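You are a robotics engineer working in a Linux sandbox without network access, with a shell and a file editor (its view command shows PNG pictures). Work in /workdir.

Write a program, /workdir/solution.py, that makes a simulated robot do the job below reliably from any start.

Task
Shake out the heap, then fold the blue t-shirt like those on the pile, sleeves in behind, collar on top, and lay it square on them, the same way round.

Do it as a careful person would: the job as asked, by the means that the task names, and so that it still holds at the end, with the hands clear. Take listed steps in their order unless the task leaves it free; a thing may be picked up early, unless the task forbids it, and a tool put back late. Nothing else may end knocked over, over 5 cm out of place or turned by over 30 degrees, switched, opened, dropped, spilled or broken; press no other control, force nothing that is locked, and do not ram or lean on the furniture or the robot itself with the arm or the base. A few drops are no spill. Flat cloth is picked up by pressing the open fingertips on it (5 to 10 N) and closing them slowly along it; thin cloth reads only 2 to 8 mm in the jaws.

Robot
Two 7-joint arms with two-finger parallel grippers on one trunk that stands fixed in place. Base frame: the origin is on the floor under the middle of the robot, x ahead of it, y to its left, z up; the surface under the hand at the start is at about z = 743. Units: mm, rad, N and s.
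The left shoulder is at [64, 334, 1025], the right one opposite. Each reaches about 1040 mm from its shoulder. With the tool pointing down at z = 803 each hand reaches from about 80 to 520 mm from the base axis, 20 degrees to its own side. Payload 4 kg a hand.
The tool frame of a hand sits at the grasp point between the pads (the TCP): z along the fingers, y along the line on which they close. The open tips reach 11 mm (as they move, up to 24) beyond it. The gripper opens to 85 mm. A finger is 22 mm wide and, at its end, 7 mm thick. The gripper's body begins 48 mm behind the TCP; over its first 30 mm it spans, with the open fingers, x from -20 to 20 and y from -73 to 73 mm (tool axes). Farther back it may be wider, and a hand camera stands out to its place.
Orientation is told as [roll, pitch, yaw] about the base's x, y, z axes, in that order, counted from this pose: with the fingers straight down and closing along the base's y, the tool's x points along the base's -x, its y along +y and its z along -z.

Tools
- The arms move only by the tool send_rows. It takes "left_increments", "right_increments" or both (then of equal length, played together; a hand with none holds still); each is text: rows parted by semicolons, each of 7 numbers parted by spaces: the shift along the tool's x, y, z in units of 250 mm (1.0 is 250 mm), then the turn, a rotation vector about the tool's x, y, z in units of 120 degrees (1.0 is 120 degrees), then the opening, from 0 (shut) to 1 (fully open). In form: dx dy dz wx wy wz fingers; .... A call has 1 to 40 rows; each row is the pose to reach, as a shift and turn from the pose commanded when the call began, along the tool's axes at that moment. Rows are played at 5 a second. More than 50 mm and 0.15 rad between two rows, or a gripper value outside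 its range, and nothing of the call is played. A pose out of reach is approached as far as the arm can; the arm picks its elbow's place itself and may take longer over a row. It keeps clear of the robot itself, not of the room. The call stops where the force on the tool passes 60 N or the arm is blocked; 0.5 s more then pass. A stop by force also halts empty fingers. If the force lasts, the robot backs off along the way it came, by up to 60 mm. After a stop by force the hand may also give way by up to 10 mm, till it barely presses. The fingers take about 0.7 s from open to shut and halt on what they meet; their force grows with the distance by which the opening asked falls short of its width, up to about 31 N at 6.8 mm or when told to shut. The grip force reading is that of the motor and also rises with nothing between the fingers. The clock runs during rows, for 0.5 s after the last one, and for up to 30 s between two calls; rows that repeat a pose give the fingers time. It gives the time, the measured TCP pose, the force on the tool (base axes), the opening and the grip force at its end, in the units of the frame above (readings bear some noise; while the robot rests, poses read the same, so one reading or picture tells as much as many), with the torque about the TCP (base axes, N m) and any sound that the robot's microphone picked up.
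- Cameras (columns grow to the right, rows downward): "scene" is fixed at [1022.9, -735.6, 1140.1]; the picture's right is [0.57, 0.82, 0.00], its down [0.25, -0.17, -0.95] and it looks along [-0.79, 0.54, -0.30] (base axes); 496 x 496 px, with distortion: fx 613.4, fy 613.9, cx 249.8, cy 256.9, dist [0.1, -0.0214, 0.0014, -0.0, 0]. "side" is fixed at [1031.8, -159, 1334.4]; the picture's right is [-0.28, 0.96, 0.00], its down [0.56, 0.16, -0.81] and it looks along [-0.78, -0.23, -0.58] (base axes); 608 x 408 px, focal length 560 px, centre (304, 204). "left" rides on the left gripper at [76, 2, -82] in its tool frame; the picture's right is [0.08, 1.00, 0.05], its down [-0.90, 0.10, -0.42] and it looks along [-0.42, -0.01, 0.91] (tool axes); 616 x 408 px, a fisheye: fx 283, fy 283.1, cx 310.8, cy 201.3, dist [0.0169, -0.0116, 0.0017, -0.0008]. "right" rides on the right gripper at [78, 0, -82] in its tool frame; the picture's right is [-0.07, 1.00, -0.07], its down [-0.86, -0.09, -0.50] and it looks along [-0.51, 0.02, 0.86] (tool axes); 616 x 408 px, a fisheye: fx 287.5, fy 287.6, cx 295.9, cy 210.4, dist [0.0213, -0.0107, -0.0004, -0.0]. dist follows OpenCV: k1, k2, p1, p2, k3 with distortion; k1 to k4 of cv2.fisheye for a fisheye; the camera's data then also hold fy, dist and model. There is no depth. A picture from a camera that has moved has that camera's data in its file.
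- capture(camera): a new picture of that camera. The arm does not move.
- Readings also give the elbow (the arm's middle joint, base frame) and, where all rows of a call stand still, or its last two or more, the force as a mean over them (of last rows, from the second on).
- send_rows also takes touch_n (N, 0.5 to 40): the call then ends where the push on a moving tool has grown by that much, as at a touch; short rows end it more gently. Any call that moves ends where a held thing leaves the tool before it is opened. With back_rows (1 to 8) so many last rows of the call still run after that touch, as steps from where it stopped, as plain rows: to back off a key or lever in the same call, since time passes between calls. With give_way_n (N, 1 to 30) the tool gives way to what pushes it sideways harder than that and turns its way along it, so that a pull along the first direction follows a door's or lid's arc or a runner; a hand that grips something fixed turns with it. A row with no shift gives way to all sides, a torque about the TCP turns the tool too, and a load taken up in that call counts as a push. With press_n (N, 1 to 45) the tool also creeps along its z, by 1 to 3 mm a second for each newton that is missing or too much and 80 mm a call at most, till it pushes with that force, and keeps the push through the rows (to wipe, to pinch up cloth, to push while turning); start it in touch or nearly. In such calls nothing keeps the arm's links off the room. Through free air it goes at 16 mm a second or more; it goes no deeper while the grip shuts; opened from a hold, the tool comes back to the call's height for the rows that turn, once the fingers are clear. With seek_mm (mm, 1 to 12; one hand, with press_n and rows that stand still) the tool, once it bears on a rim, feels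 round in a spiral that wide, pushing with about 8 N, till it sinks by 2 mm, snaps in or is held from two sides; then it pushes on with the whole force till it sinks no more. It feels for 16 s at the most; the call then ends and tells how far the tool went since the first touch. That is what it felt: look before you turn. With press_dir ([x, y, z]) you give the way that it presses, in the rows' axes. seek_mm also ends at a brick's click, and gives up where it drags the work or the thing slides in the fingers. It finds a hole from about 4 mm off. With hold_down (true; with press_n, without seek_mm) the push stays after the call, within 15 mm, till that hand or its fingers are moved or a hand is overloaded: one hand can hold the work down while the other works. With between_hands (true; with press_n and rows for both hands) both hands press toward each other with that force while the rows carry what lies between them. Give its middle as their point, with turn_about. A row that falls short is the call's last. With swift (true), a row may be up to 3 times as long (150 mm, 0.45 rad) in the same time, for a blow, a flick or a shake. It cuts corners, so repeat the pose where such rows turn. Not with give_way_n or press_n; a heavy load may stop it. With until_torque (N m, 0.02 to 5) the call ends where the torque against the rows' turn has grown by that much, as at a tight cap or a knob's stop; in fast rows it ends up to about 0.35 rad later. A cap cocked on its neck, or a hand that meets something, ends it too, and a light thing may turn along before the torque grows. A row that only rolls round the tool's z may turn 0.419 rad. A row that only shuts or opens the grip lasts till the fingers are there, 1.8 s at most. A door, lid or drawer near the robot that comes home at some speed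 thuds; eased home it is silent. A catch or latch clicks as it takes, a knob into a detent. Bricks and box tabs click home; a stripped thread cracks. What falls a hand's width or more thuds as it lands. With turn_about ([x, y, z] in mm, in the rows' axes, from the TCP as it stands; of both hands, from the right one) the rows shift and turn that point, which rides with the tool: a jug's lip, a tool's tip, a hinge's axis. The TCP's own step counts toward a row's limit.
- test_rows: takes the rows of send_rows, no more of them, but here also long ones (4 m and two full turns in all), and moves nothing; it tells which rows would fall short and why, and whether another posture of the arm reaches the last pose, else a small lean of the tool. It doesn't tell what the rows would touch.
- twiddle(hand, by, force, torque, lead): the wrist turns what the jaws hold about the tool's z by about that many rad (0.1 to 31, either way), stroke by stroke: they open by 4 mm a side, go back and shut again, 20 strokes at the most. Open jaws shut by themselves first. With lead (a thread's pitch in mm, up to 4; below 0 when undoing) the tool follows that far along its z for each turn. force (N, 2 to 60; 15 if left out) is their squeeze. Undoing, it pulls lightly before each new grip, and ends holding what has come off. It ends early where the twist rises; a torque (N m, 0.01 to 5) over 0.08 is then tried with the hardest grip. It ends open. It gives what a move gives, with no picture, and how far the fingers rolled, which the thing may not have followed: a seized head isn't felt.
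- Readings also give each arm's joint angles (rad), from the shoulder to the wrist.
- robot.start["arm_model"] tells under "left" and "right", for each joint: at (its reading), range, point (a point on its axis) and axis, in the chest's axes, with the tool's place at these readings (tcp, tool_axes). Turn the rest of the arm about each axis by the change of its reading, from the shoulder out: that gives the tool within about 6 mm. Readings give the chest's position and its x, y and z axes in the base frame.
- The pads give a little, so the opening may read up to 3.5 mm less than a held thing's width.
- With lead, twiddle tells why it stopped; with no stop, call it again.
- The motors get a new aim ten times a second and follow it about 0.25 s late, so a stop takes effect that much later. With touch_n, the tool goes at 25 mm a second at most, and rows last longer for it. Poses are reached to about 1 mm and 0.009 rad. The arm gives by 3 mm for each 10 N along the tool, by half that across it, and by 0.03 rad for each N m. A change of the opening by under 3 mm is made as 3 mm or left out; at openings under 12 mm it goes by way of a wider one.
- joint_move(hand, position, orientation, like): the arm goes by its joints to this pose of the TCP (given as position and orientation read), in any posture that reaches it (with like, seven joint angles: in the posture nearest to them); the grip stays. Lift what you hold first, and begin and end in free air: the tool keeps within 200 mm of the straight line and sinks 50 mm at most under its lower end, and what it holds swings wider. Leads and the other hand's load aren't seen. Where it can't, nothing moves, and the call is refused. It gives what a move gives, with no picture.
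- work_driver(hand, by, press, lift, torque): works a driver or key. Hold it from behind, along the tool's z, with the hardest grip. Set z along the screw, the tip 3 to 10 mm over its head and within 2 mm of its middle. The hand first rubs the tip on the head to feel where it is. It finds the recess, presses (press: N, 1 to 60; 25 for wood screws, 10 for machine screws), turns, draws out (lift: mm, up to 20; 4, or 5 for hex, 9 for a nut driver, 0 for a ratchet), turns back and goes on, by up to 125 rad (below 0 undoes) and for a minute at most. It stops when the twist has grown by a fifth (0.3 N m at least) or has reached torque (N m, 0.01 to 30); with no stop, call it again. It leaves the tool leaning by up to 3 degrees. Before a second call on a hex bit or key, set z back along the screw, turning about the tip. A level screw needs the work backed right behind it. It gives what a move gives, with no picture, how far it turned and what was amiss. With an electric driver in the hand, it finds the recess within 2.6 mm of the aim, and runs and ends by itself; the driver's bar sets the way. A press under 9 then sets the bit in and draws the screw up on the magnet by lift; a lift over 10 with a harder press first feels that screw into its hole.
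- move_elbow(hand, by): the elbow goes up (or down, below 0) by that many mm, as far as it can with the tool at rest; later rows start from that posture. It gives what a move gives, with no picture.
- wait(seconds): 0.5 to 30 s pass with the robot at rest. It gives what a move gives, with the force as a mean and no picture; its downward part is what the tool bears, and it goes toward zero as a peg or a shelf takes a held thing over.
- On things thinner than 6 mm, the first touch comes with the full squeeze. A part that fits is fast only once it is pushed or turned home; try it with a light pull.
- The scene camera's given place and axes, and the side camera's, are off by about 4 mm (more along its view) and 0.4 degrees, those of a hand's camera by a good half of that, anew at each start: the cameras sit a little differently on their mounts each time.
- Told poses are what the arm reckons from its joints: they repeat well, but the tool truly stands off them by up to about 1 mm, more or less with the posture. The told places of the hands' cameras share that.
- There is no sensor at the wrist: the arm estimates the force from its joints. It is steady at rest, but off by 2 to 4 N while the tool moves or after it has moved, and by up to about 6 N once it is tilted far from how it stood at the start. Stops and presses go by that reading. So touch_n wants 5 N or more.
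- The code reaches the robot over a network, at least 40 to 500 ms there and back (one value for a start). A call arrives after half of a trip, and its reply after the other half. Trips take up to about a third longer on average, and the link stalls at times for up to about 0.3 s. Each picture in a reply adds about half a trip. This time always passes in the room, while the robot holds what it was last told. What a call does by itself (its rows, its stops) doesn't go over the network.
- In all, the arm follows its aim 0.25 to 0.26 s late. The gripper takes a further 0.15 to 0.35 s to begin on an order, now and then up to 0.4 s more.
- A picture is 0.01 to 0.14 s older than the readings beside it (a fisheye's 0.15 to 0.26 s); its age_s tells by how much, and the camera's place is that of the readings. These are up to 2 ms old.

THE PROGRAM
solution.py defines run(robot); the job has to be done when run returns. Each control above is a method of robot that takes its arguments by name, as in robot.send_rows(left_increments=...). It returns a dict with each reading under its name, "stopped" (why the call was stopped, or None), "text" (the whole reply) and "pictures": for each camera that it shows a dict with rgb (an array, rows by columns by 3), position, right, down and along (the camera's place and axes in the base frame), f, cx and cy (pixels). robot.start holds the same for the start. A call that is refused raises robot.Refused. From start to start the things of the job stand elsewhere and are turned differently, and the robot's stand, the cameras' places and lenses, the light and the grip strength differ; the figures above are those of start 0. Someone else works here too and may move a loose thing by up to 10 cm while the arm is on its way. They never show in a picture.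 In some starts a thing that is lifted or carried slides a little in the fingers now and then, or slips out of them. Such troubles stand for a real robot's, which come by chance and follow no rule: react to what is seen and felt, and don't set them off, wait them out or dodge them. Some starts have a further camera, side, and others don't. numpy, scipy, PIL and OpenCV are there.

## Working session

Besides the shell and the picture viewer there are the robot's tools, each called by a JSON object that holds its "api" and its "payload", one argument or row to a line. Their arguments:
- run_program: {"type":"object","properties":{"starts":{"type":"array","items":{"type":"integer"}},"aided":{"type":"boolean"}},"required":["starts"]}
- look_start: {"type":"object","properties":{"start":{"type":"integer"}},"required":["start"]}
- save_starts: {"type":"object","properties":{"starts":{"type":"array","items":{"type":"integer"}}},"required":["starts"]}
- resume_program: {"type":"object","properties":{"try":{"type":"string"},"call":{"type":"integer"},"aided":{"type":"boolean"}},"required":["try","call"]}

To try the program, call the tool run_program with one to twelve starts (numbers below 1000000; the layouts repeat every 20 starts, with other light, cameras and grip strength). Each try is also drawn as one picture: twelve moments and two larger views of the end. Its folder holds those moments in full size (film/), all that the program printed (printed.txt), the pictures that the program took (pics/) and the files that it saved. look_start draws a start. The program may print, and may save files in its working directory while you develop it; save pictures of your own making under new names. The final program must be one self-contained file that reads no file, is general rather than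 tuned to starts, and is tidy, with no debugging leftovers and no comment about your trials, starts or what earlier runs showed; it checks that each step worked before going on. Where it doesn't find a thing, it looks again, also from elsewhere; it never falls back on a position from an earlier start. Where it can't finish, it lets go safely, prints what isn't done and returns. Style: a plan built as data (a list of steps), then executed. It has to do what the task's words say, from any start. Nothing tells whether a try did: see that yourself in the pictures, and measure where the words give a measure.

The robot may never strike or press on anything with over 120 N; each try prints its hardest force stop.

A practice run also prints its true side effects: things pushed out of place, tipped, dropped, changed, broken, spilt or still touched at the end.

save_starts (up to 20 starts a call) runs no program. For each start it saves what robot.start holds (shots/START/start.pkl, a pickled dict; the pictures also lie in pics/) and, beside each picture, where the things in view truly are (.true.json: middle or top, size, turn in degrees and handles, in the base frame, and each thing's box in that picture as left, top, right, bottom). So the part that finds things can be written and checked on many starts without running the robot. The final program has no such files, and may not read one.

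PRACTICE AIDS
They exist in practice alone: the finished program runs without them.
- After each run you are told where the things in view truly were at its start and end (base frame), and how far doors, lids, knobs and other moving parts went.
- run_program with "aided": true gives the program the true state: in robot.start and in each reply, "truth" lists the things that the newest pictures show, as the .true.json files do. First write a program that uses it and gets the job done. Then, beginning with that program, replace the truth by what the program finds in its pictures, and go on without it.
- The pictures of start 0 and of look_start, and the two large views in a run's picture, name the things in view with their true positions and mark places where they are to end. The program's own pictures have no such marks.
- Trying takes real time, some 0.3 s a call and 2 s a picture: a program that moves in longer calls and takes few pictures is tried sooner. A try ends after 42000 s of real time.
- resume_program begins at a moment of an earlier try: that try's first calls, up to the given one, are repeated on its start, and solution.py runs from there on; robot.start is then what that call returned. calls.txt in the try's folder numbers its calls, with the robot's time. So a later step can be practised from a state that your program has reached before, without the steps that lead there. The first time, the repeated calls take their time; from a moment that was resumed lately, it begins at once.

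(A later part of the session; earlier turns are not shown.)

View /workdir/dev/o.png

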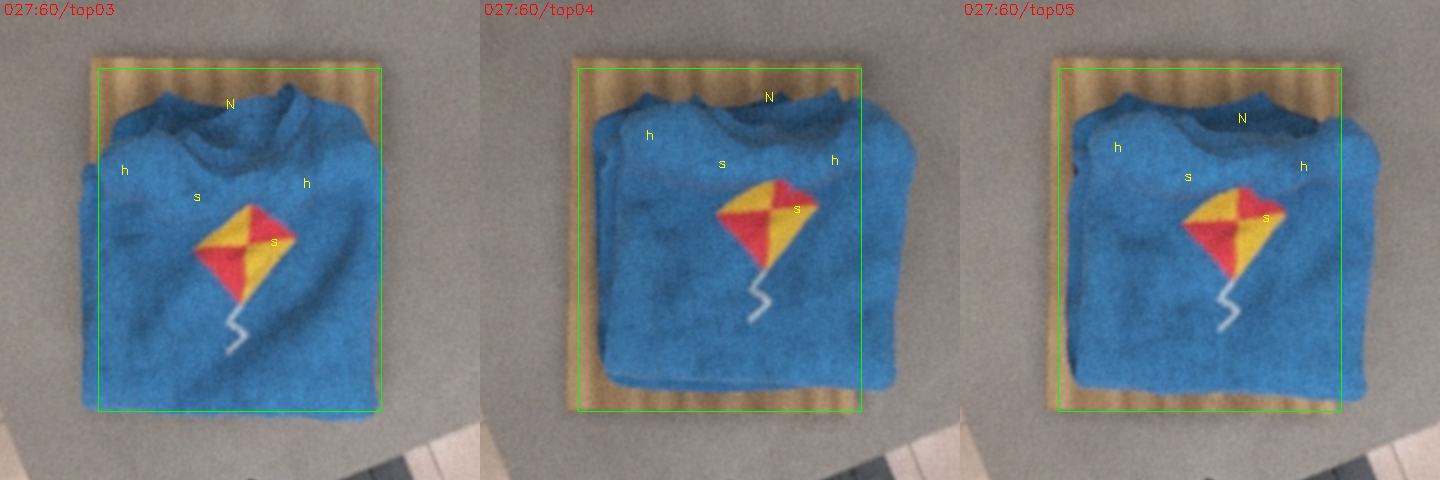

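```bash
cd /workdir; wc -l dev/main.py; sed -n 1,420p dev/main.py
```

```text
1122 dev/main.py
"""Shakes out a t-shirt, folds it like those on the pile and lays it square on them.

The heap is shaken and spread until its outline is that of a shirt lying on its front.
The sleeves are folded onto its back, the top over to the hem, and the packet is carried onto the pile.
Lengths are in mm and angles in rad, in the base frame.
"""
from collections import namedtuple
from itertools import permutations
import pickle, time  # DEV

import cv2
import numpy as np
from scipy import ndimage
from scipy.spatial import cKDTree
from scipy.spatial.transform import Rotation as Rot
np.set_printoptions(precision=1, suppress=True, linewidth=200)  # DEV
T0 = time.time()  # DEV
def note(*a):  # DEV
    with open('log.txt', 'a') as f: print(*[f'{v:.2f}' if isinstance(v, float) else v for v in a], file=f)  # DEV

# The robot.
HANDS = ('left', 'right')
UP = np.array([0.0, 0.0, 1.0])
DOWN = np.diag([-1.0, 1.0, -1.0])
UPPER_ARM, FOREARM, WRIST = 420.8, 314.4, 309.5
OPEN = 85.0
THINNEST = 0.3          # shut jaws read more than this when they hold cloth
NEAREST_X = 355.0       # the left hand stays this far ahead, clear of the right arm,
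LIFTING_X = 490.0       # and goes out this far as it rises
SPLAY = 0.48            # the left hand leans away by this much where the hands work close together
PRESS = 1.3             # fingertips are aimed this far into the table for a pinch
# Sections of a hand: distance behind the TCP, half depth, half width when shut, share of the opening.
HAND_SECTIONS = ((-15, 12, 10, 0.5), (20, 14, 22, 0.5), (50, 22, 35, 0.5), (85, 40, 66, 0),
                 (120, 46, 48, 0), (160, 48, 48, 0), (200, 48, 48, 0))

# The table, and the grid onto which pictures are mapped.
NOMINAL_TABLE = 743.0
BOARD_RIM = 33.0
CELL = 2.0
MAP_X, MAP_Y = np.meshgrid(np.arange(1150, 150, -CELL), np.arange(350, -1250, -CELL), indexing='ij')
MAP = np.stack([MAP_X, MAP_Y], -1)
WORK_AREA = (MAP_X > 380) & (MAP_X < 1000) & (MAP_Y < 100) & (MAP_Y > -1100)
SEARCH_SPOTS = ((450, -750), (450, -430), (550, -150), (550, 50), (750, -350), (750, -700))

# The shirt: u runs to the right of its middle as seen from the front, v up from the hem.
HEM, CUFF, SEAM, SHOULDER, NECK, MOTIF = (150, 0), (247, 325), (138, 393), (122, 399), (0, 424), (0, 310)
HALF = np.array([HEM, (154, 255), (198, 240), CUFF, SEAM, (66, 420), (55, 435), (25, 424)], float)
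PATTERN = np.vstack([HALF, HALF[::-1] * (-1, 1)])
SLEEVE_GRIP = 316       # the v at which a sleeve is taken to be folded in
HANG = 144.0            # the folded shirt is carried this far from its fold, where the hem is held too
FACING = 0.5            # cloth is laid out along this heading, so the left hand reaches both its ends


def mirror(point):
    return -point[0], point[1]


# Where the left and the right hand may take a shirt whose outline misses the pattern by no more than misfit.
# The first hold lays it on its front with the collar near; the others bring an earlier one into reach.
Hold = namedtuple('Hold', 'left right misfit', defaults=[16.3])
BY_SHOULDERS, BY_HEM = Hold(mirror(SHOULDER), SHOULDER, 9.0), Hold(mirror(HEM), HEM)
HOLDS = (BY_SHOULDERS, BY_HEM, Hold(mirror(SHOULDER), SHOULDER), Hold(HEM, CUFF), Hold(CUFF, HEM),
         Hold(mirror(CUFF), mirror(HEM)), Hold(SHOULDER, mirror(SHOULDER), 10.0), Hold(HEM, mirror(HEM)),
         Hold(SHOULDER, mirror(SHOULDER)), Hold(mirror(HEM), mirror(CUFF)))


class Setback(Exception):
    """A step did not come out as meant."""


class Slip(Setback):
    """The fingers hold no cloth."""


class Blocked(Setback):
    """The arms did not get to the end of a move."""


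# ---------------------------------------------------------------- geometry

def unit(v):
    return np.asarray(v, float) / (np.linalg.norm(v) + 1e-12)


def heading(a):
    return np.array([np.cos(a), np.sin(a)])


def angle(v):
    return float(np.arctan2(v[1], v[0]))


def wrap(a, period=2 * np.pi):
    return (a + period / 2) % period - period / 2


def across(v):
    return np.array([-v[1], v[0]])


def at(xy, z):
    return np.array([xy[0], xy[1], z], float)


def distance(a, b):
    return np.linalg.norm(np.subtract(a, b), axis=-1)


def resample(polygon, step):
    ring = np.vstack([polygon, polygon[:1]])
    s = np.r_[0, np.cumsum(distance(ring[1:], ring[:-1]))]
    return np.column_stack([np.interp(np.arange(0, s[-1], step), s, c) for c in ring.T])


class Frame:
    """Axes on the table: v along the direction, u to the left of it."""

    def __init__(self, origin, direction):
        self.origin, self.direction = np.asarray(origin, float), direction
        self.ahead = heading(direction)
        self.left = across(self.ahead)

    def place(self, u, v):
        return self.origin + self.left * u + self.ahead * v

    def local(self, xy):
        return (xy - self.origin) @ self.left, (xy - self.origin) @ self.ahead


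class Box(Frame):
    """The smallest rectangle round some points, with its v axis nearest to a given direction."""

    def __init__(self, points, direction):
        centre, _, degrees = cv2.minAreaRect(points.astype('f4'))
        super().__init__(centre, wrap(direction + wrap(np.radians(degrees) - direction, np.pi / 2)))
        self.points = points
        self.width, self.length = (np.ptp(c) for c in self.local(points))

    def beyond(self, xy):
        u, v = self.local(xy)
        return np.maximum(abs(u) - self.width / 2, abs(v) - self.length / 2)


# ---------------------------------------------------------------- arms

class Pose(namedtuple('Pose', 'p lean turn gap')):
    """The TCP, the way the fingers lean from straight down, the heading of the tool's x, the opening."""

    @property
    def axes(self):
        swing = Rot.from_rotvec([self.lean[1], -self.lean[0], 0])
        return (swing * Rot.from_euler('z', self.turn + np.pi)).as_matrix() @ DOWN

    @property
    def tips(self):
        """The middle between the fingertips, at the height of their lowest corner."""
        axes = self.axes
        out = 24 - 57 * (1 - np.sqrt(1 - ((self.gap / 2 - 6) / 57) ** 2))
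        return self.p + axes[:, 2] * out - UP * (11 * abs(axes[2, 0]) + (self.gap / 2 + 7) * abs(axes[2, 1]))

    def shifted(self, by):
        return self._replace(p=self.p + by)

    def opened(self, gap):
        """Another opening, with the fingertips staying where they are."""
        other = self._replace(gap=gap)
        return other.shifted(self.tips - other.tips)


class Arms:
    """Moves both hands through absolute poses."""

    def __init__(self, robot):
        self.robot = robot
        self.reading = start = robot.start
        self.shoulder, self.pose = {}, {}
        self.gripping = ()
        for hand in HANDS:
            self.shoulder[hand] = np.add(start['chest position'], start['arm_model'][hand]['point'][1])
            wound = start[hand + '_joint angles'][6] * (1 if hand == 'right' else -1)
            turn = self.bearing(hand, np.array(start[hand + '_position'])) + wound
            self.pose[hand] = Pose(None, None, turn, min(start[hand + '_gripper_width'], OPEN))
            self.sync(hand)

    def sync(self, hand):
        axes = Rot.from_euler('xyz', self.reading[hand + '_orientation']).as_matrix() @ DOWN
        lean = unit(axes[:2, 2]) * np.arccos(np.clip(-axes[2, 2], -1, 1))
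        turn = angle(Rot.from_rotvec([-lean[1], lean[0], 0]).apply(axes[:, 0]))
        old = self.pose[hand]
        self.pose[hand] = Pose(np.array(self.reading[hand + '_position']), lean, old.turn + wrap(turn - old.turn), old.gap)

    def holds(self, hand):
        return self.pose[hand].gap == 0 and self.reading[hand + '_gripper_width'] > THINNEST

    def bearing(self, hand, point):
        return angle(point[:2] - self.shoulder[hand][:2])

    def reaches(self, hand, pose):
        """Whether the wrist is in range and, with the elbow up, not bent too far."""
        fingers = pose.axes[:, 2]
        wrist = pose.p - WRIST * fingers - self.shoulder[hand]
        far = np.linalg.norm(wrist)
        if not 270 < far < 718:
            return False
        slant = np.arccos((FOREARM ** 2 + far ** 2 - UPPER_ARM ** 2) / (2 * FOREARM * far))
        out = wrist / far
        return np.arccos((out * np.cos(slant) - unit(UP - out * out[2]) * np.sin(slant)) @ fingers) < 1.9

    def reach(self, hand, tips, turn=None, lean=(0.0, 0.0), gap=0.0):
        """The pose with the fingertips there, leaning outward as little as the arm allows."""
        bearing = self.bearing(hand, tips)
        turn = bearing if turn is None else np.clip(turn, bearing - 2.3, bearing + 2.3)
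        for more in np.arange(0, 1.9, 0.02):
            pose = Pose(np.zeros(3), lean + heading(bearing) * more, turn, gap)
            pose = pose.shifted(tips - pose.tips)
            if self.reaches(hand, pose):
                return pose
        note('unreachable', hand, tips)  # DEV
        raise Setback('a place is out of reach')

    def rows(self, paths):
        texts = {}
        for hand, path in paths.items():
            back = self.pose[hand].axes.T
            rows = [(*(back @ (q.p - self.pose[hand].p) / 250),
                     *(Rot.from_matrix(back @ q.axes).as_rotvec() / np.radians(120)), q.gap / OPEN) for q in path]
            texts[hand + '_increments'] = '; '.join(' '.join(f'{v:.5f}' for v in row) for row in rows)
        return texts

    def route(self, way, step):
        """Rows through a list of stations, each of which gives a pose for the same hands."""
        paths = {hand: [self.pose[hand]] for hand in way[0]}
        for station in way:
            legs = [(path, path[-1], station[hand]) for hand, path in paths.items()]
            count = int(np.ceil(max(max(distance(a.p, b.p) / step, 1,
                                        np.hypot(distance(a.lean, b.lean) * 1.2, b.turn - a.turn) / 0.12)
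                                    for _, a, b in legs)))
            for path, a, b in legs:
                path += [Pose(*(x + (y - x) * (i + 1) / count for x, y in zip(a, b))) for i in range(count)]
        return {hand: path[1:] for hand, path in paths.items()}

    def play(self, paths, **options):
        for first in range(0, max(map(len, paths.values())), 40):
            part = {hand: path[first:first + 40] for hand, path in paths.items()}
            self.reading = self.robot.send_rows(**self.rows(part), **options)
            self.pose.update({hand: path[-1] for hand, path in part.items()})
            stopped = self.reading['stopped']
            short = max(distance(self.reading[hand + '_position'], self.pose[hand].p) for hand in part) > 20
            r = self.reading  # DEV
            note(f"  {r['clock']:.0f} R{time.time()-T0:.0f}", *[f"{h[0]}{np.round(self.pose[h].tips).astype(int).tolist()} e{distance(r[h+'_position'], self.pose[h].p):.0f} F{r[h+'_force'][2]} w{r[h+'_gripper_width']} J{r[h+'_joint angles'][2]:.1f},{r[h+'_joint angles'][5]:.1f},{r[h+'_joint angles'][6]:.1f}" for h in part], ' '.join(l for l in r['text'].split('\n') if ': [' not in l or 'joint' in l)[:600] if short and 'touch_n' not in options else (stopped or '')[:90])  # DEV
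            if stopped or short:
                for hand in part:
                    self.sync(hand)
            if not all(self.holds(hand) for hand in self.gripping):
                raise Slip('the shirt is not in the fingers')
            if stopped and 'touch_n' in options:
                return True
            if stopped and 'left the tool' not in stopped:
                raise Setback('a move was stopped')
            if stopped or short:
                raise Blocked('a move fell short')
        return False

    def move(self, *way, step=44.0, rest=0, **options):
        """Goes through the stations and tells whether a touch ended the move."""
        paths = self.route(way + way[-1:] * rest, step)
        for _ in range(2):
            try:
                return self.play(paths, **options)
            except Blocked:
                if not self.reading['stopped']:
                    self.raise_elbows()
                done = min(np.argmin([distance(q.p, self.pose[hand].p) for q in path]) for hand, path in paths.items())
                paths = self.route([dict(zip(paths, row)) for row in zip(*paths.values())][done:], step)
        return self.play(paths, **options)

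    def raise_elbows(self):
        """Keeps the elbows, which drift sideways, out of the other arm's way."""
        for hand in HANDS[::-1]:
            self.reading = self.robot.move_elbow(hand=hand, by=200)
        note('  elbows', *[self.reading[h + '_joint angles'][2] for h in HANDS], self.reading['stopped'])  # DEV

    def untwist(self, hand):
        """Brings an arm whose wrist or shoulder has flipped over back into its usual posture."""
        joints = self.reading[hand + '_joint angles']
        if joints[5] < 0 or abs(joints[2]) > 1.2:
            usual = [-self.bearing(hand, self.pose[hand].p), 0.2, 0.0, 1.6, 0.0, 1.3, 0.0]
            self.reading = self.robot.joint_move(hand=hand, position=self.reading[hand + '_position'],
                                                 orientation=self.reading[hand + '_orientation'], like=usual)
            note('untwist', hand, self.reading[hand + '_joint angles'], self.reading['stopped'])  # DEV
            self.sync(hand)

    def can_move(self, *way):
        paths = {hand: [station[hand] for station in way] for hand in way[0]}
        try:
            text = self.robot.test_rows(**self.rows(paths))['text']
        except self.robot.Refused as refusal:
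            text = str(refusal)
        if 'every row is in reach' not in text: note('cannot', text[:300])  # DEV
        return 'every row is in reach' in text

    def pinch(self, poses, toward=(0, 0)):
        """Sets the open fingertips on the cloth and shuts them along it, toward one finger if asked."""
        if len(poses) > 1:
            self.move(raised(poses, 70))
            self.raise_elbows()
        self.move(raised(poses, 70), raised(poses, 35), rest=2)
        paths = {}
        for hand, pose in poses.items():
            self.sync(hand)
            paths[hand] = [pose.shifted(UP * height) for height in (14, 4, 0)]
            for i, gap in enumerate([*np.linspace(pose.gap, 0, 7)[1:], 0]):
                # The slight twist keeps a row from waiting for the fingers.
                twisted = pose.opened(gap)._replace(turn=pose.turn + 0.008 * (1 - i % 2))
                paths[hand].append(twisted.shifted(at(toward, 0) * (pose.gap - gap) / 2))
        self.play(paths)
        if not all(self.holds(hand) for hand in poses):
            self.move({hand: self.pose[hand]._replace(gap=pose.gap) for hand, pose in poses.items()}, raised(poses, 70))
            raise Slip('the fingers missed the cloth')
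        self.gripping = tuple(poses)

    def release(self, *way, **options):
        self.gripping = ()
        self.move(*way, **options)

    def let_go(self, hand):
        opened = self.pose[hand].opened(45)
        clear = opened.tips + UP * 100
        if hand == 'left':
            clear[:2] = max(clear[0], LIFTING_X), clear[1] + 60
        self.release({hand: opened}, {hand: self.reach(hand, clear, opened.turn, opened.lean, opened.gap)})


def raised(poses, height):
    return {hand: pose.shifted(UP * height) for hand, pose in poses.items()}


class Pair:
    """Both hands as one bar, which faces at right angles to the line between them."""

    def __init__(self, arms, splay=0.0):
        self.arms, self.splay = arms, {'left': splay, 'right': 0.0}
        left, right = (arms.pose[hand].tips[:2] for hand in HANDS)
        self.centre, self.width, self.facing = (left + right) / 2, distance(left, right), facing_of(left, right)
        self.turn = {hand: arms.pose[hand].turn - self.facing for hand in HANDS}

    def at(self, centre, z, facing, pitch=0.0, gap=0.0):
        bar = Frame(centre, facing)
        return {hand: self.arms.reach(hand, at(bar.place(side * self.width / 2, 0), z), facing + self.turn[hand],
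                                      bar.ahead * pitch - bar.left * self.splay[hand], gap)
                for hand, side in zip(HANDS, (1, -1))}


def facing_of(left, right):
    return wrap(angle(left - right) - np.pi / 2)


# ---------------------------------------------------------------- pictures

def to_cell(xy):
    return tuple(np.clip(np.round((MAP[0, 0, i] - xy[..., i]) / CELL).astype(int), 0, MAP.shape[i] - 1) for i in (0, 1))


def contour(mask):
    ring = max(cv2.findContours(mask.astype('u1'), cv2.RETR_EXTERNAL, cv2.CHAIN_APPROX_NONE)[0], key=len)[:, 0]
    return ndimage.gaussian_filter1d(MAP[ring[:, 1], ring[:, 0]], 1.0, axis=0, mode='wrap')


def area(mask):
    return mask.sum() * CELL ** 2


def patches(mask, least):
    """The connected parts of a mask with at least that area, the largest first."""
    labels, _ = ndimage.label(mask)
    sizes = np.bincount(labels.ravel())[1:] * CELL ** 2
    return [labels == i + 1 for i in np.argsort(-sizes) if sizes[i] >= least]


def is_blue(colour):
    return ndimage.binary_opening(colour[..., 2] > 1.73 * colour[..., 0])


def is_motif(colour):
    return ndimage.binary_opening(colour[..., 0] > 1.6 * colour[..., 2])


class Picture:
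    """A picture of the right hand's camera."""

    def __init__(self, arms):
        reply = arms.robot.capture(camera='right')
        self.camera, self.tool = reply['pictures']['right'], arms.pose['right']
        self.eye = np.array(self.camera['position'])
        self.truth = reply.get('truth')  # DEV

    def flatten(self, z, pile=None):
        """Its colours on the grid at that height, as shares of the table's, and how steeply each cell is seen."""
        camera = self.camera
        rays = np.dstack([MAP, np.full(MAP_X.shape, z)]) - self.eye
        x, y, depth = (rays @ camera[name] for name in ('right', 'down', 'along'))
        off = np.hypot(x, y) + 1e-9
        theta = np.arctan2(off, depth)
        scale = theta * np.polyval([*camera['dist'][::-1], 1], theta ** 2) / off
        column, row = camera['f'] * x * scale + camera['cx'], camera['fy'] * y * scale + camera['cy']
        rows, columns = camera['rgb'].shape[:2]
        seen = (theta < 1.0) & (column > 2) & (column < columns - 3) & (row > 2) & (row < rows - 3)
        seen &= ~self.behind_fingers(rays)
        if pile:
            for height in (z, pile.top):
                seen &= pile.box.beyond(self.eye[:2] + rays[..., :2] * (self.eye[2] - height) / (self.eye[2] - z)) > 16
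        colour = cv2.remap(camera['rgb'], column.astype('f4'), row.astype('f4'), cv2.INTER_LINEAR) + 6.0
        return colour / np.median(colour[seen & WORK_AREA], axis=0), seen * -rays[..., 2] / np.linalg.norm(rays, axis=-1)

    def behind_fingers(self, rays):
        axes, half = self.tool.axes, self.tool.gap / 2
        eye, rays = (self.eye - self.tool.p) @ axes, rays @ axes
        hidden = np.zeros(MAP_X.shape, bool)
        for face in (14, -14):
            share = (face - eye[0]) / np.minimum(rays[..., 0], -1e-6)
```

```bash
cd /workdir; sed -n 420,800p dev/main.py
```

```text
            share = (face - eye[0]) / np.minimum(rays[..., 0], -1e-6)
            y, z = abs(eye[1] + share * rays[..., 1]), eye[2] + share * rays[..., 2]
            hidden |= (share < 1) & (z < 15) & (y < half + 16 + np.clip(-5 - z, 0, 45)) & ((y > half - 5) | (z < -22))
        return hidden


def mosaic(views):
    """Flattened pictures as one, each cell taken from where it is seen most steeply."""
    weights = [steep[..., None] ** 24 for _, steep in views]
    colour = (sum(view[0] * weight for view, weight in zip(views, weights)) + 1e-30) / (sum(weights) + 1e-30)
    return colour, np.max([steep for _, steep in views], axis=0)


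def find_table_edge(colour, steep):
    """The near edge of the table, as a frame whose v runs onto the table."""
    shade = np.log(colour)
    change = np.linalg.norm(np.roll(shade, 2, 0) - np.roll(shade, -2, 0), axis=-1)
    seen = ndimage.binary_erosion(steep > 0, iterations=2)
    y = np.arange(-900, -100, 8.0)
    lines = []
    for x in np.arange(226, 450, 2.0):
        for slope in np.arange(-0.2, 0.2, 0.005):
            cells = to_cell(np.column_stack([x + slope * (y + 500), y]))
            sample = np.sort(change[cells][seen[cells]])
            if len(sample) > 30 and sample[len(sample) * 3 // 10] > 0.06:
                lines.append((sample[len(sample) * 3 // 10], x, slope))
    if not lines:
        return None
    outermost = max(x for _, x, _ in lines)
    _, x, slope = max(line for line in lines if line[1] > outermost - 16)
    return Frame((x, -500), -np.arctan(slope))


Pile = namedtuple('Pile', 'box top motif')


def find_folded(picture, z):
    """The rectangle and the middle of the motif of a folded shirt whose top is near that height."""
    colour, _ = picture.flatten(z)
    found = []
    cloth = ndimage.binary_fill_holes(ndimage.binary_closing(is_blue(colour), iterations=5))
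    for patch in patches(ndimage.binary_opening(cloth, iterations=2), 20000):
        motif = patches(patch & is_motif(colour), 800)
        box = Box(contour(patch), 0.0)
        if motif and area(patch) > 0.82 * box.width * box.length:
            found.append((area(patch) / (box.width * box.length), patch, box, MAP[motif[0]].mean(0)))
    if not found:
        return None
    _, patch, box, motif = max(found, key=lambda entry: entry[0])
    inside = ndimage.binary_erosion(patch, iterations=3)

    def pale_tail(direction):
        """The motif has a pale string, which hangs away from the collar."""
        u, v = Frame(motif, direction).local(MAP)
        red = colour[..., 0][inside & (abs(u) < 18) & (v < -54) & (v > -95)]
        return np.percentile(red, 95) if len(red) else 0

    return Box(contour(patch), max(box.direction + np.arange(4) * np.pi / 2, key=pale_tail)), motif


Fit = namedtuple('Fit', 'misfit matrix collar')


class Shirt:
    """The shirt as it is seen lying on the table."""

    def __init__(self, mask, colour):
        self.mask = mask
        self.points, self.outline = MAP[mask], contour(mask)
        self.centre = self.points.mean(0)
        self.openness = area(mask) / cv2.contourArea(PATTERN.astype('f4'))
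        motif = mask & is_motif(colour)
        self.face_up = area(motif) > 400
        self.motif = MAP[motif].mean(0) if self.face_up else None

    def corners(self):
        disc = cv2.getStructuringElement(cv2.MORPH_ELLIPSE, (35, 35)).astype('f4')
        filled = cv2.filter2D(self.mask.astype('f4'), -1, disc / disc.sum())[to_cell(self.outline)]
        filled = ndimage.gaussian_filter1d(filled, 2.0, mode='wrap')
        sharpest = filled == ndimage.minimum_filter1d(filled, 41, mode='wrap')
        return list(self.outline[sharpest & (filled < max(0.39, filled.min() + 0.04))])

    def edge_point(self, near, outward):
        """Where the cloth ends on a line through a point."""
        u, v = Frame(near, angle(outward)).local(self.points)
        along = np.sort(v[(abs(u) < 8) & (abs(v) < 70)])
        if len(along) < 4:
            raise Setback('an edge of the shirt is not where it should be')
        return near + outward * (along[-4:].mean() + 1)

    def corner_grip(self, corner):
        """The place, the closing direction and the opening for pinching up a corner."""
        inward = unit(self.points[distance(self.points, corner) < 45].mean(0) - corner)
        return corner + inward * 20, across(inward), 50.0

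    def pattern_grip(self, fit, point):
        """The same for a point of the pattern."""
        if point[1] == SHOULDER[1]:
            up = fit.collar.ahead
            return self.edge_point(fit.collar.place(0, point[1] - NECK[1]) + unit(fit.matrix[0]) * point[0], up) - up * 9, up, 38.0
        place = np.array([*point, 1]) @ fit.matrix
        outward = unit(np.array([np.sign(point[0]), -1 if point[1] == HEM[1] else 0]) @ fit.matrix[:2])
        away = distance(self.outline, place)
        near = self.outline[away < away.min() + 50]
        return self.corner_grip(near[np.argmax(near @ outward)])

    def half_widths(self, frame, side, stations):
        u, v = frame.local(self.points)
        return np.array([np.max(side * u[abs(v - station) < 12], initial=0) for station in stations])

    def find_collar(self, matrix):
        """The frame in which the pattern's collar and shoulders best match the outline."""
        top = resample(PATTERN, 4)
        top = top[top[:, 1] > 405] - NECK
        miss = np.ones(MAP_X.shape)
        miss[to_cell(self.outline)] = 0
        miss = np.minimum(ndimage.distance_transform_edt(miss) * CELL, 12)
        guess = np.array([*NECK, 1]) @ matrix
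        near = self.outline[np.argsort(distance(self.outline, guess))[:70]]
        found = []
        for direction in angle(matrix[1]) + np.arange(-0.4, 0.41, 0.04):
            axes = Frame((0, 0), direction)
            spots = np.vstack([near + axes.ahead * v for v in range(-6, 7, 2)])
            mean = miss[to_cell(spots[:, None] + top @ np.array([axes.left, axes.ahead]))].mean(1)
            mean += (distance(spots, guess) / 40) ** 2
            found.append((mean.min(), Frame(spots[mean.argmin()], direction)))
        return min(found, key=lambda entry: entry[0])[1]

    def fit(self):
        """The affine map from the pattern to the table that suits the outline best."""
        tree = cKDTree(self.outline)
        model = resample(PATTERN, 10)
        lifted = np.column_stack([model, np.ones(len(model))])
        trust = np.where(abs(model[:, 0]) > 156, 0.2, 1.0)
        fits = []
        for direction in np.arange(0, 2 * np.pi, 0.4):
            up = heading(direction)
            matrix = np.vstack([-across(up), up, self.centre - 225 * up])
            for i in range(40):
                miss, nearest = tree.query(lifted @ matrix)
                target, weight = self.outline[nearest], trust / (1 + (miss / max(8, 40 - 2 * i)) ** 2)
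                if i < 20:
                    middle, aim = (np.average(p, axis=0, weights=weight) for p in (model, target))
                    m = (model - middle).T @ ((target - aim) * weight[:, None])
                    right = unit([m[0, 0] + m[1, 1], m[0, 1] - m[1, 0]])
                    matrix = np.vstack([right, across(right), aim - middle @ np.vstack([right, across(right)])])
                else:
                    root = np.sqrt(weight)[:, None]
                    matrix = np.linalg.lstsq(lifted * root, target * root, rcond=None)[0]
            misfit = np.average(np.minimum(miss, 30), weights=trust) + 20 * abs(np.linalg.svd(matrix[:2])[1] - 1).sum()
            if self.face_up:
                misfit += distance(self.motif, np.array([*MOTIF, 1]) @ matrix) / 15
            else:
                matrix[0] *= -1
            fits.append((misfit, matrix))
        misfit, matrix = min(fits, key=lambda entry: entry[0])
        return Fit(misfit, matrix, self.find_collar(matrix))


# ---------------------------------------------------------------- the job

class Job:
    def __init__(self, robot):
        self.arms = Arms(robot)
        self.table, self.expected = NOMINAL_TABLE, SEARCH_SPOTS[1]
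        self.table_edge = self.pile = self.seat = self.shirt = self.body = self.packet = None
        self.count = 0  # DEV

    def snap(self, *cameras):  # DEV
        for c in cameras:  # DEV
            if c in self.arms.robot.start['pictures']: self.arms.robot.capture(camera=c)  # DEV
    def keep(self, name, pictures):  # DEV
        self.count += 1  # DEV
        cams = [dict(p.camera, tool=(p.tool.p, p.tool.axes), gap=p.tool.gap, truth=p.truth) for p in pictures]  # DEV
        pickle.dump((cams, self.table), open(f'{name}{self.count:02d}.pkl', 'wb'))  # DEV
        for t in pictures[-1].truth or []:  # DEV
            if t['name'] == 'blue t-shirt': note(' truth', name, self.count, [[int(v) for v in c] for c in t['own_corners'] + [t['neck']]], t['lies_open'], t['top_z'])  # DEV

    # Looking.

    def look(self, spot):
        """Takes a picture from above a spot, with the left hand out of the way."""
        arms = self.arms
        home = arms.shoulder['right'][:2]
        bearing = arms.bearing('right', np.array(spot))
        spot = home + heading(bearing) * np.clip(distance(spot, home) - 40, 340, 800)
        aside = arms.shoulder['left'][:2] + (400, -40)
        arms.move({'left': arms.reach('left', at(aside, self.table + 300), gap=OPEN),
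                   'right': arms.reach('right', at(spot, self.table + 330), lean=heading(bearing) * 0.35, gap=OPEN)}, rest=1)
        for hand in HANDS:
            arms.untwist(hand)
        return Picture(arms)

    def view_pile(self, spot, z):
        """Measures the folded shirt on top near a spot; the shift of its motif between two views gives its height."""
        pictures = [self.look(spot), self.look(spot - np.array([0, 160]))]
        views = [find_folded(picture, z) for picture in pictures]
        self.last_views = pictures  # DEV
        if not all(views):
            return None
        a, b = ((motif - picture.eye[:2]) / (z - picture.eye[2]) for (_, motif), picture in zip(views, pictures))
        top = z + (views[1][1] - views[0][1]) @ (a - b) / ((a - b) @ (a - b))
        view = find_folded(pictures[0], top)
        if view: note('pile', view[0].origin, np.degrees(view[0].direction), view[0].width, view[0].length, top, np.array(view[0].local(view[1])))  # DEV
        return view and Pile(view[0], top, view[1])

    def check_pile(self):
        """Follows the pile if it has been moved, and tells whether its top is bare."""
        old = self.pile
        seen = self.view_pile(old.box.origin, old.top)
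        if seen and distance(seen.box.origin, old.box.origin) > 30:
            seen = self.view_pile(seen.box.origin, old.top)
        bare = bool(seen) and max(abs(seen.top - old.top), abs(seen.box.width - old.box.width),
                                  abs(seen.box.length - old.box.length)) < 10
        if bare:
            self.pile = seen
        return bare

    def survey(self, height=6.0):
        """Looks at the shirt until all of its outline has been seen from well above."""
        spots = [self.expected, *SEARCH_SPOTS]
        allowed = self.table_edge.local(MAP)[1] > -30
        off_board = (self.pile.box.beyond(MAP) > BOARD_RIM + 14) & (self.table_edge.local(MAP)[1] > 10)
        views, shirt = [], None
        pictures = []  # DEV
        while spots and len(views) < 9:
            picture = self.look(spots.pop(0))
            views.append(picture.flatten(self.table + height, self.pile))
            pictures.append(picture)  # DEV
            colour, steep = mosaic(views)
            motif = ndimage.binary_dilation(is_motif(colour) & off_board, iterations=2)
            found = patches(ndimage.binary_fill_holes(is_blue(colour) | motif) & allowed, 3000)
            if found:
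                shirt = Shirt(found[0], colour)
                outline = shirt.outline[self.pile.box.beyond(shirt.outline) > BOARD_RIM]
                quality = ndimage.minimum_filter(steep, 7)[to_cell(outline)]
                spots = []
                if len(outline) and quality.min() < 0.88:
                    worst = outline[np.argmin(quality)]
                    spots = [worst + unit(shirt.centre - worst) * 70]
        self.keep('map', pictures)  # DEV
        if not shirt:
            raise Setback('the shirt is not on the table')
        self.shirt, self.expected = shirt, shirt.centre
        return shirt

    def feel(self, spot, highest, lowest):
        """The height of what lies under a spot."""
        def station(z):
            return {'right': self.arms.reach('right', at(spot, z))}
        self.arms.move(station(highest + 60), station(highest), rest=2)
        if not self.arms.move(station(lowest), step=4, touch_n=6):
            raise Setback('no surface was felt')
        height = self.arms.pose['right'].tips[2] - 0.3
        self.arms.move(station(height + 100))
        return height

    # Taking hold and laying down.

    def clear_of_pile(self, pose):
        ring = np.arange(12) * np.pi / 6
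        x, y, z = pose.axes.T
        hull = np.vstack([pose.p - back * z + np.outer(np.cos(ring) * deep, x) + np.outer(np.sin(ring) * (wide + share * pose.gap), y)
                          for back, deep, wide, share in HAND_SECTIONS])
        away = self.pile.box.beyond(hull[:, :2])
        return not np.any((away < 20) & (hull[:, 2] < self.seat + 5) | (away < BOARD_RIM + 2) & (hull[:, 2] < self.table + 12))

    def grasp_pose(self, hand, spot, closing, gap, slack=1.57, swing=0.0, splay=0.0):
        """Both fingertips on the table, closing within slack of a direction, with room to swing the wrist later."""
        bearing = self.arms.bearing(hand, spot)
        middle = bearing - np.clip(swing / 2, -0.6, 0.6)
        options = []
        for off in np.linspace(-slack, slack, 17):
            for turn in {centre + wrap(angle(closing) + np.pi / 2 + off - centre, np.pi) for centre in (bearing, middle)}:
                for tilt in np.arange(splay, 1.1, 0.04):
                    pose = Pose(np.zeros(3), heading(turn) * tilt, turn, gap)
                    pose = pose.shifted(at(spot, self.table - PRESS) - pose.tips)
                    if self.arms.reaches(hand, pose):
                        if self.clear_of_pile(pose):
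                            sideways = tilt * np.sin(turn - bearing)
                            wound = max(0, abs(turn + swing - bearing) - 2.0)
                            options.append((off ** 2 + tilt ** 2 + 6 * sideways ** 2 + 2 * wound ** 2, pose))
                        break
        if not options:
            raise Setback('the cloth cannot be reached')
        return min(options, key=lambda option: option[0])[1]

    def pair_poses(self, left, right):
        """Poses of both hands for two grips."""
        facing = facing_of(left[0], right[0])
        if abs(facing - 0.2) > 1.92 or distance(left[0], right[0]) < 160:
            raise Setback('the hands would be in each other\'s way')
        poses = {hand: self.grasp_pose(hand, *grip, swing=FACING - facing) for hand, grip in zip(HANDS, (left, right))}
        if not self.arms.can_move(raised(poses, 70), poses):
            raise Setback('the arms would be in each other\'s way')
        note('pair', left[0], right[0], np.degrees(facing), *[f'({np.linalg.norm(q.lean):.2f} {q.turn:.2f})' for q in poses.values()])  # DEV
        return poses

    def room_for(self, outline, length):
        """A frame, at the left hand's grip, in which an outline lies on free table and in that hand's reach."""
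        axes = Frame((0, 0), FACING)
        grid = np.meshgrid(np.arange(NEAREST_X, 600, 5), self.pile.box.origin[1] - np.arange(100, 600, 5))
        spots = np.stack(grid, -1).reshape(-1, 2)
        cloth = spots[:, None] + np.vstack([outline, outline + (0, 80)]) @ np.array([axes.left, axes.ahead])
        room = np.minimum(self.pile.box.beyond(cloth) - BOARD_RIM, self.table_edge.local(cloth)[1] - 8).min(1)
        reach = np.maximum(*(distance(spots + axes.ahead * s, self.arms.shoulder['left'][:2]) for s in (0, length)))
        best = np.argmin((reach / 900) ** 12 + 0.5 * np.exp(-room / 20))
        note('room', spots[best], reach[best], room[best])  # DEV
        return Frame(spots[best], FACING)

    def shake(self, poses):
        self.arms.move(poses)
        self.arms.play({hand: [pose.shifted(UP * -depth) for depth in (65, 0, 65, 0, 30)]
                        for hand, pose in poses.items()}, swift=True)

    def trail(self):
        """Lifts and shakes what the right hand holds, and draws it out on the table, its lowest end to the left."""
        arms = self.arms
        track = self.room_for(resample(np.array([(60, -90), (60, 90), (-420, 90), (-420, -90)]), 20), 0)

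        def station(u, height, tilt):
            spot = track.place(u, 0)
            return {'right': arms.reach('right', at(spot, self.table + height), lean=heading(arms.bearing('right', spot)) * tilt)}
        held = arms.pose['right']
        arms.move({'right': arms.reach('right', at(held.tips, max(held.tips[2], self.table + 200)), held.turn)})
        self.shake(station(-60, 620, 0.9))
        arms.move(station(0, 480, 0.7), station(-440, 30, 0.1))
        arms.let_go('right')
        self.expected = track.place(-250, 0)

    def lay_out(self, poses, hold):
        """Lifts the shirt with both hands, pulls it taut, shakes it and lays it down toward the robot."""
        arms = self.arms
        outline = hanging_outline(hold or BY_HEM)
        track = self.room_for(outline, outline[:, 1].max() - 25)
        arms.pinch(poses)
        pair = Pair(arms)

        def station(v, height, gap=0.0):
            return pair.at(track.place(-pair.width / 2, v), self.table + height, FACING, gap=gap)
        left = arms.pose['left'].tips[:2]
        uncrossed = Frame(left + track.ahead * max(0, LIFTING_X - left[0]), min(pair.facing, 0.9))
        arms.move(pair.at(uncrossed.place(-pair.width / 2, 0), self.table + 170, uncrossed.direction), station(240, 460))
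        if hold and hold.left[1] == SHOULDER[1]:
            pair.width = max(pair.width, 2 * SHOULDER[0]) + 7
        else:
            pair.width = min(pair.width + 160, 520)
            arms.move({'right': station(240, 460)['right']}, step=8, touch_n=5)
            pair.width = distance(*(arms.pose[hand].tips for hand in HANDS)) - 13
            self.shake(station(240, 460))
        far = max(v for v in range(0, 511, 10) if v <= 240 or track.place(-pair.width, v)[0] < 990 and all(
            distance(track.place(u, v), arms.shoulder[hand][:2]) < 975 for hand, u in zip(HANDS, (0, -pair.width))))
        note('width', pair.width, far)  # DEV
        arms.move(station(far, 435), station(200, 178), station(45, 24), station(0, 10))
        arms.release(station(0, 10, 36), station(-8, 40, 36), station(-8, 85, 36))
        self.expected = track.place(-pair.width / 2, 200)
        return track.origin, track.place(-pair.width, 0)

    def take_corner(self):
        """Pinches, with the right hand, the corner of the shirt that stands out farthest."""
        shirt = self.shirt
        for corner in sorted(shirt.corners(), key=lambda c: -distance(c, shirt.centre)):
            if self.table_edge.local(corner)[1] > 15:
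                try:
                    pose = self.grasp_pose('right', *shirt.corner_grip(corner))
                except Setback:
                    continue
                return self.arms.pinch({'right': pose})
        inner = shirt.points[np.argmin(distance(shirt.points, shirt.centre))]
        return self.arms.pinch({'right': self.grasp_pose('right', inner, (0, 1), 60.0)})

    def take_off_pile(self):
        spot = self.pile.box.origin
        height = self.feel(spot, self.seat + 60, self.table - 5)
        self.arms.pinch({'right': self.arms.reach('right', at(spot, height), gap=50.0)})

    def put_down(self):
        """Lays down whatever is still held and lifts the hands clear."""
        arms = self.arms
        arms.gripping = ()
        held = [hand for hand in HANDS if arms.holds(hand)]
```

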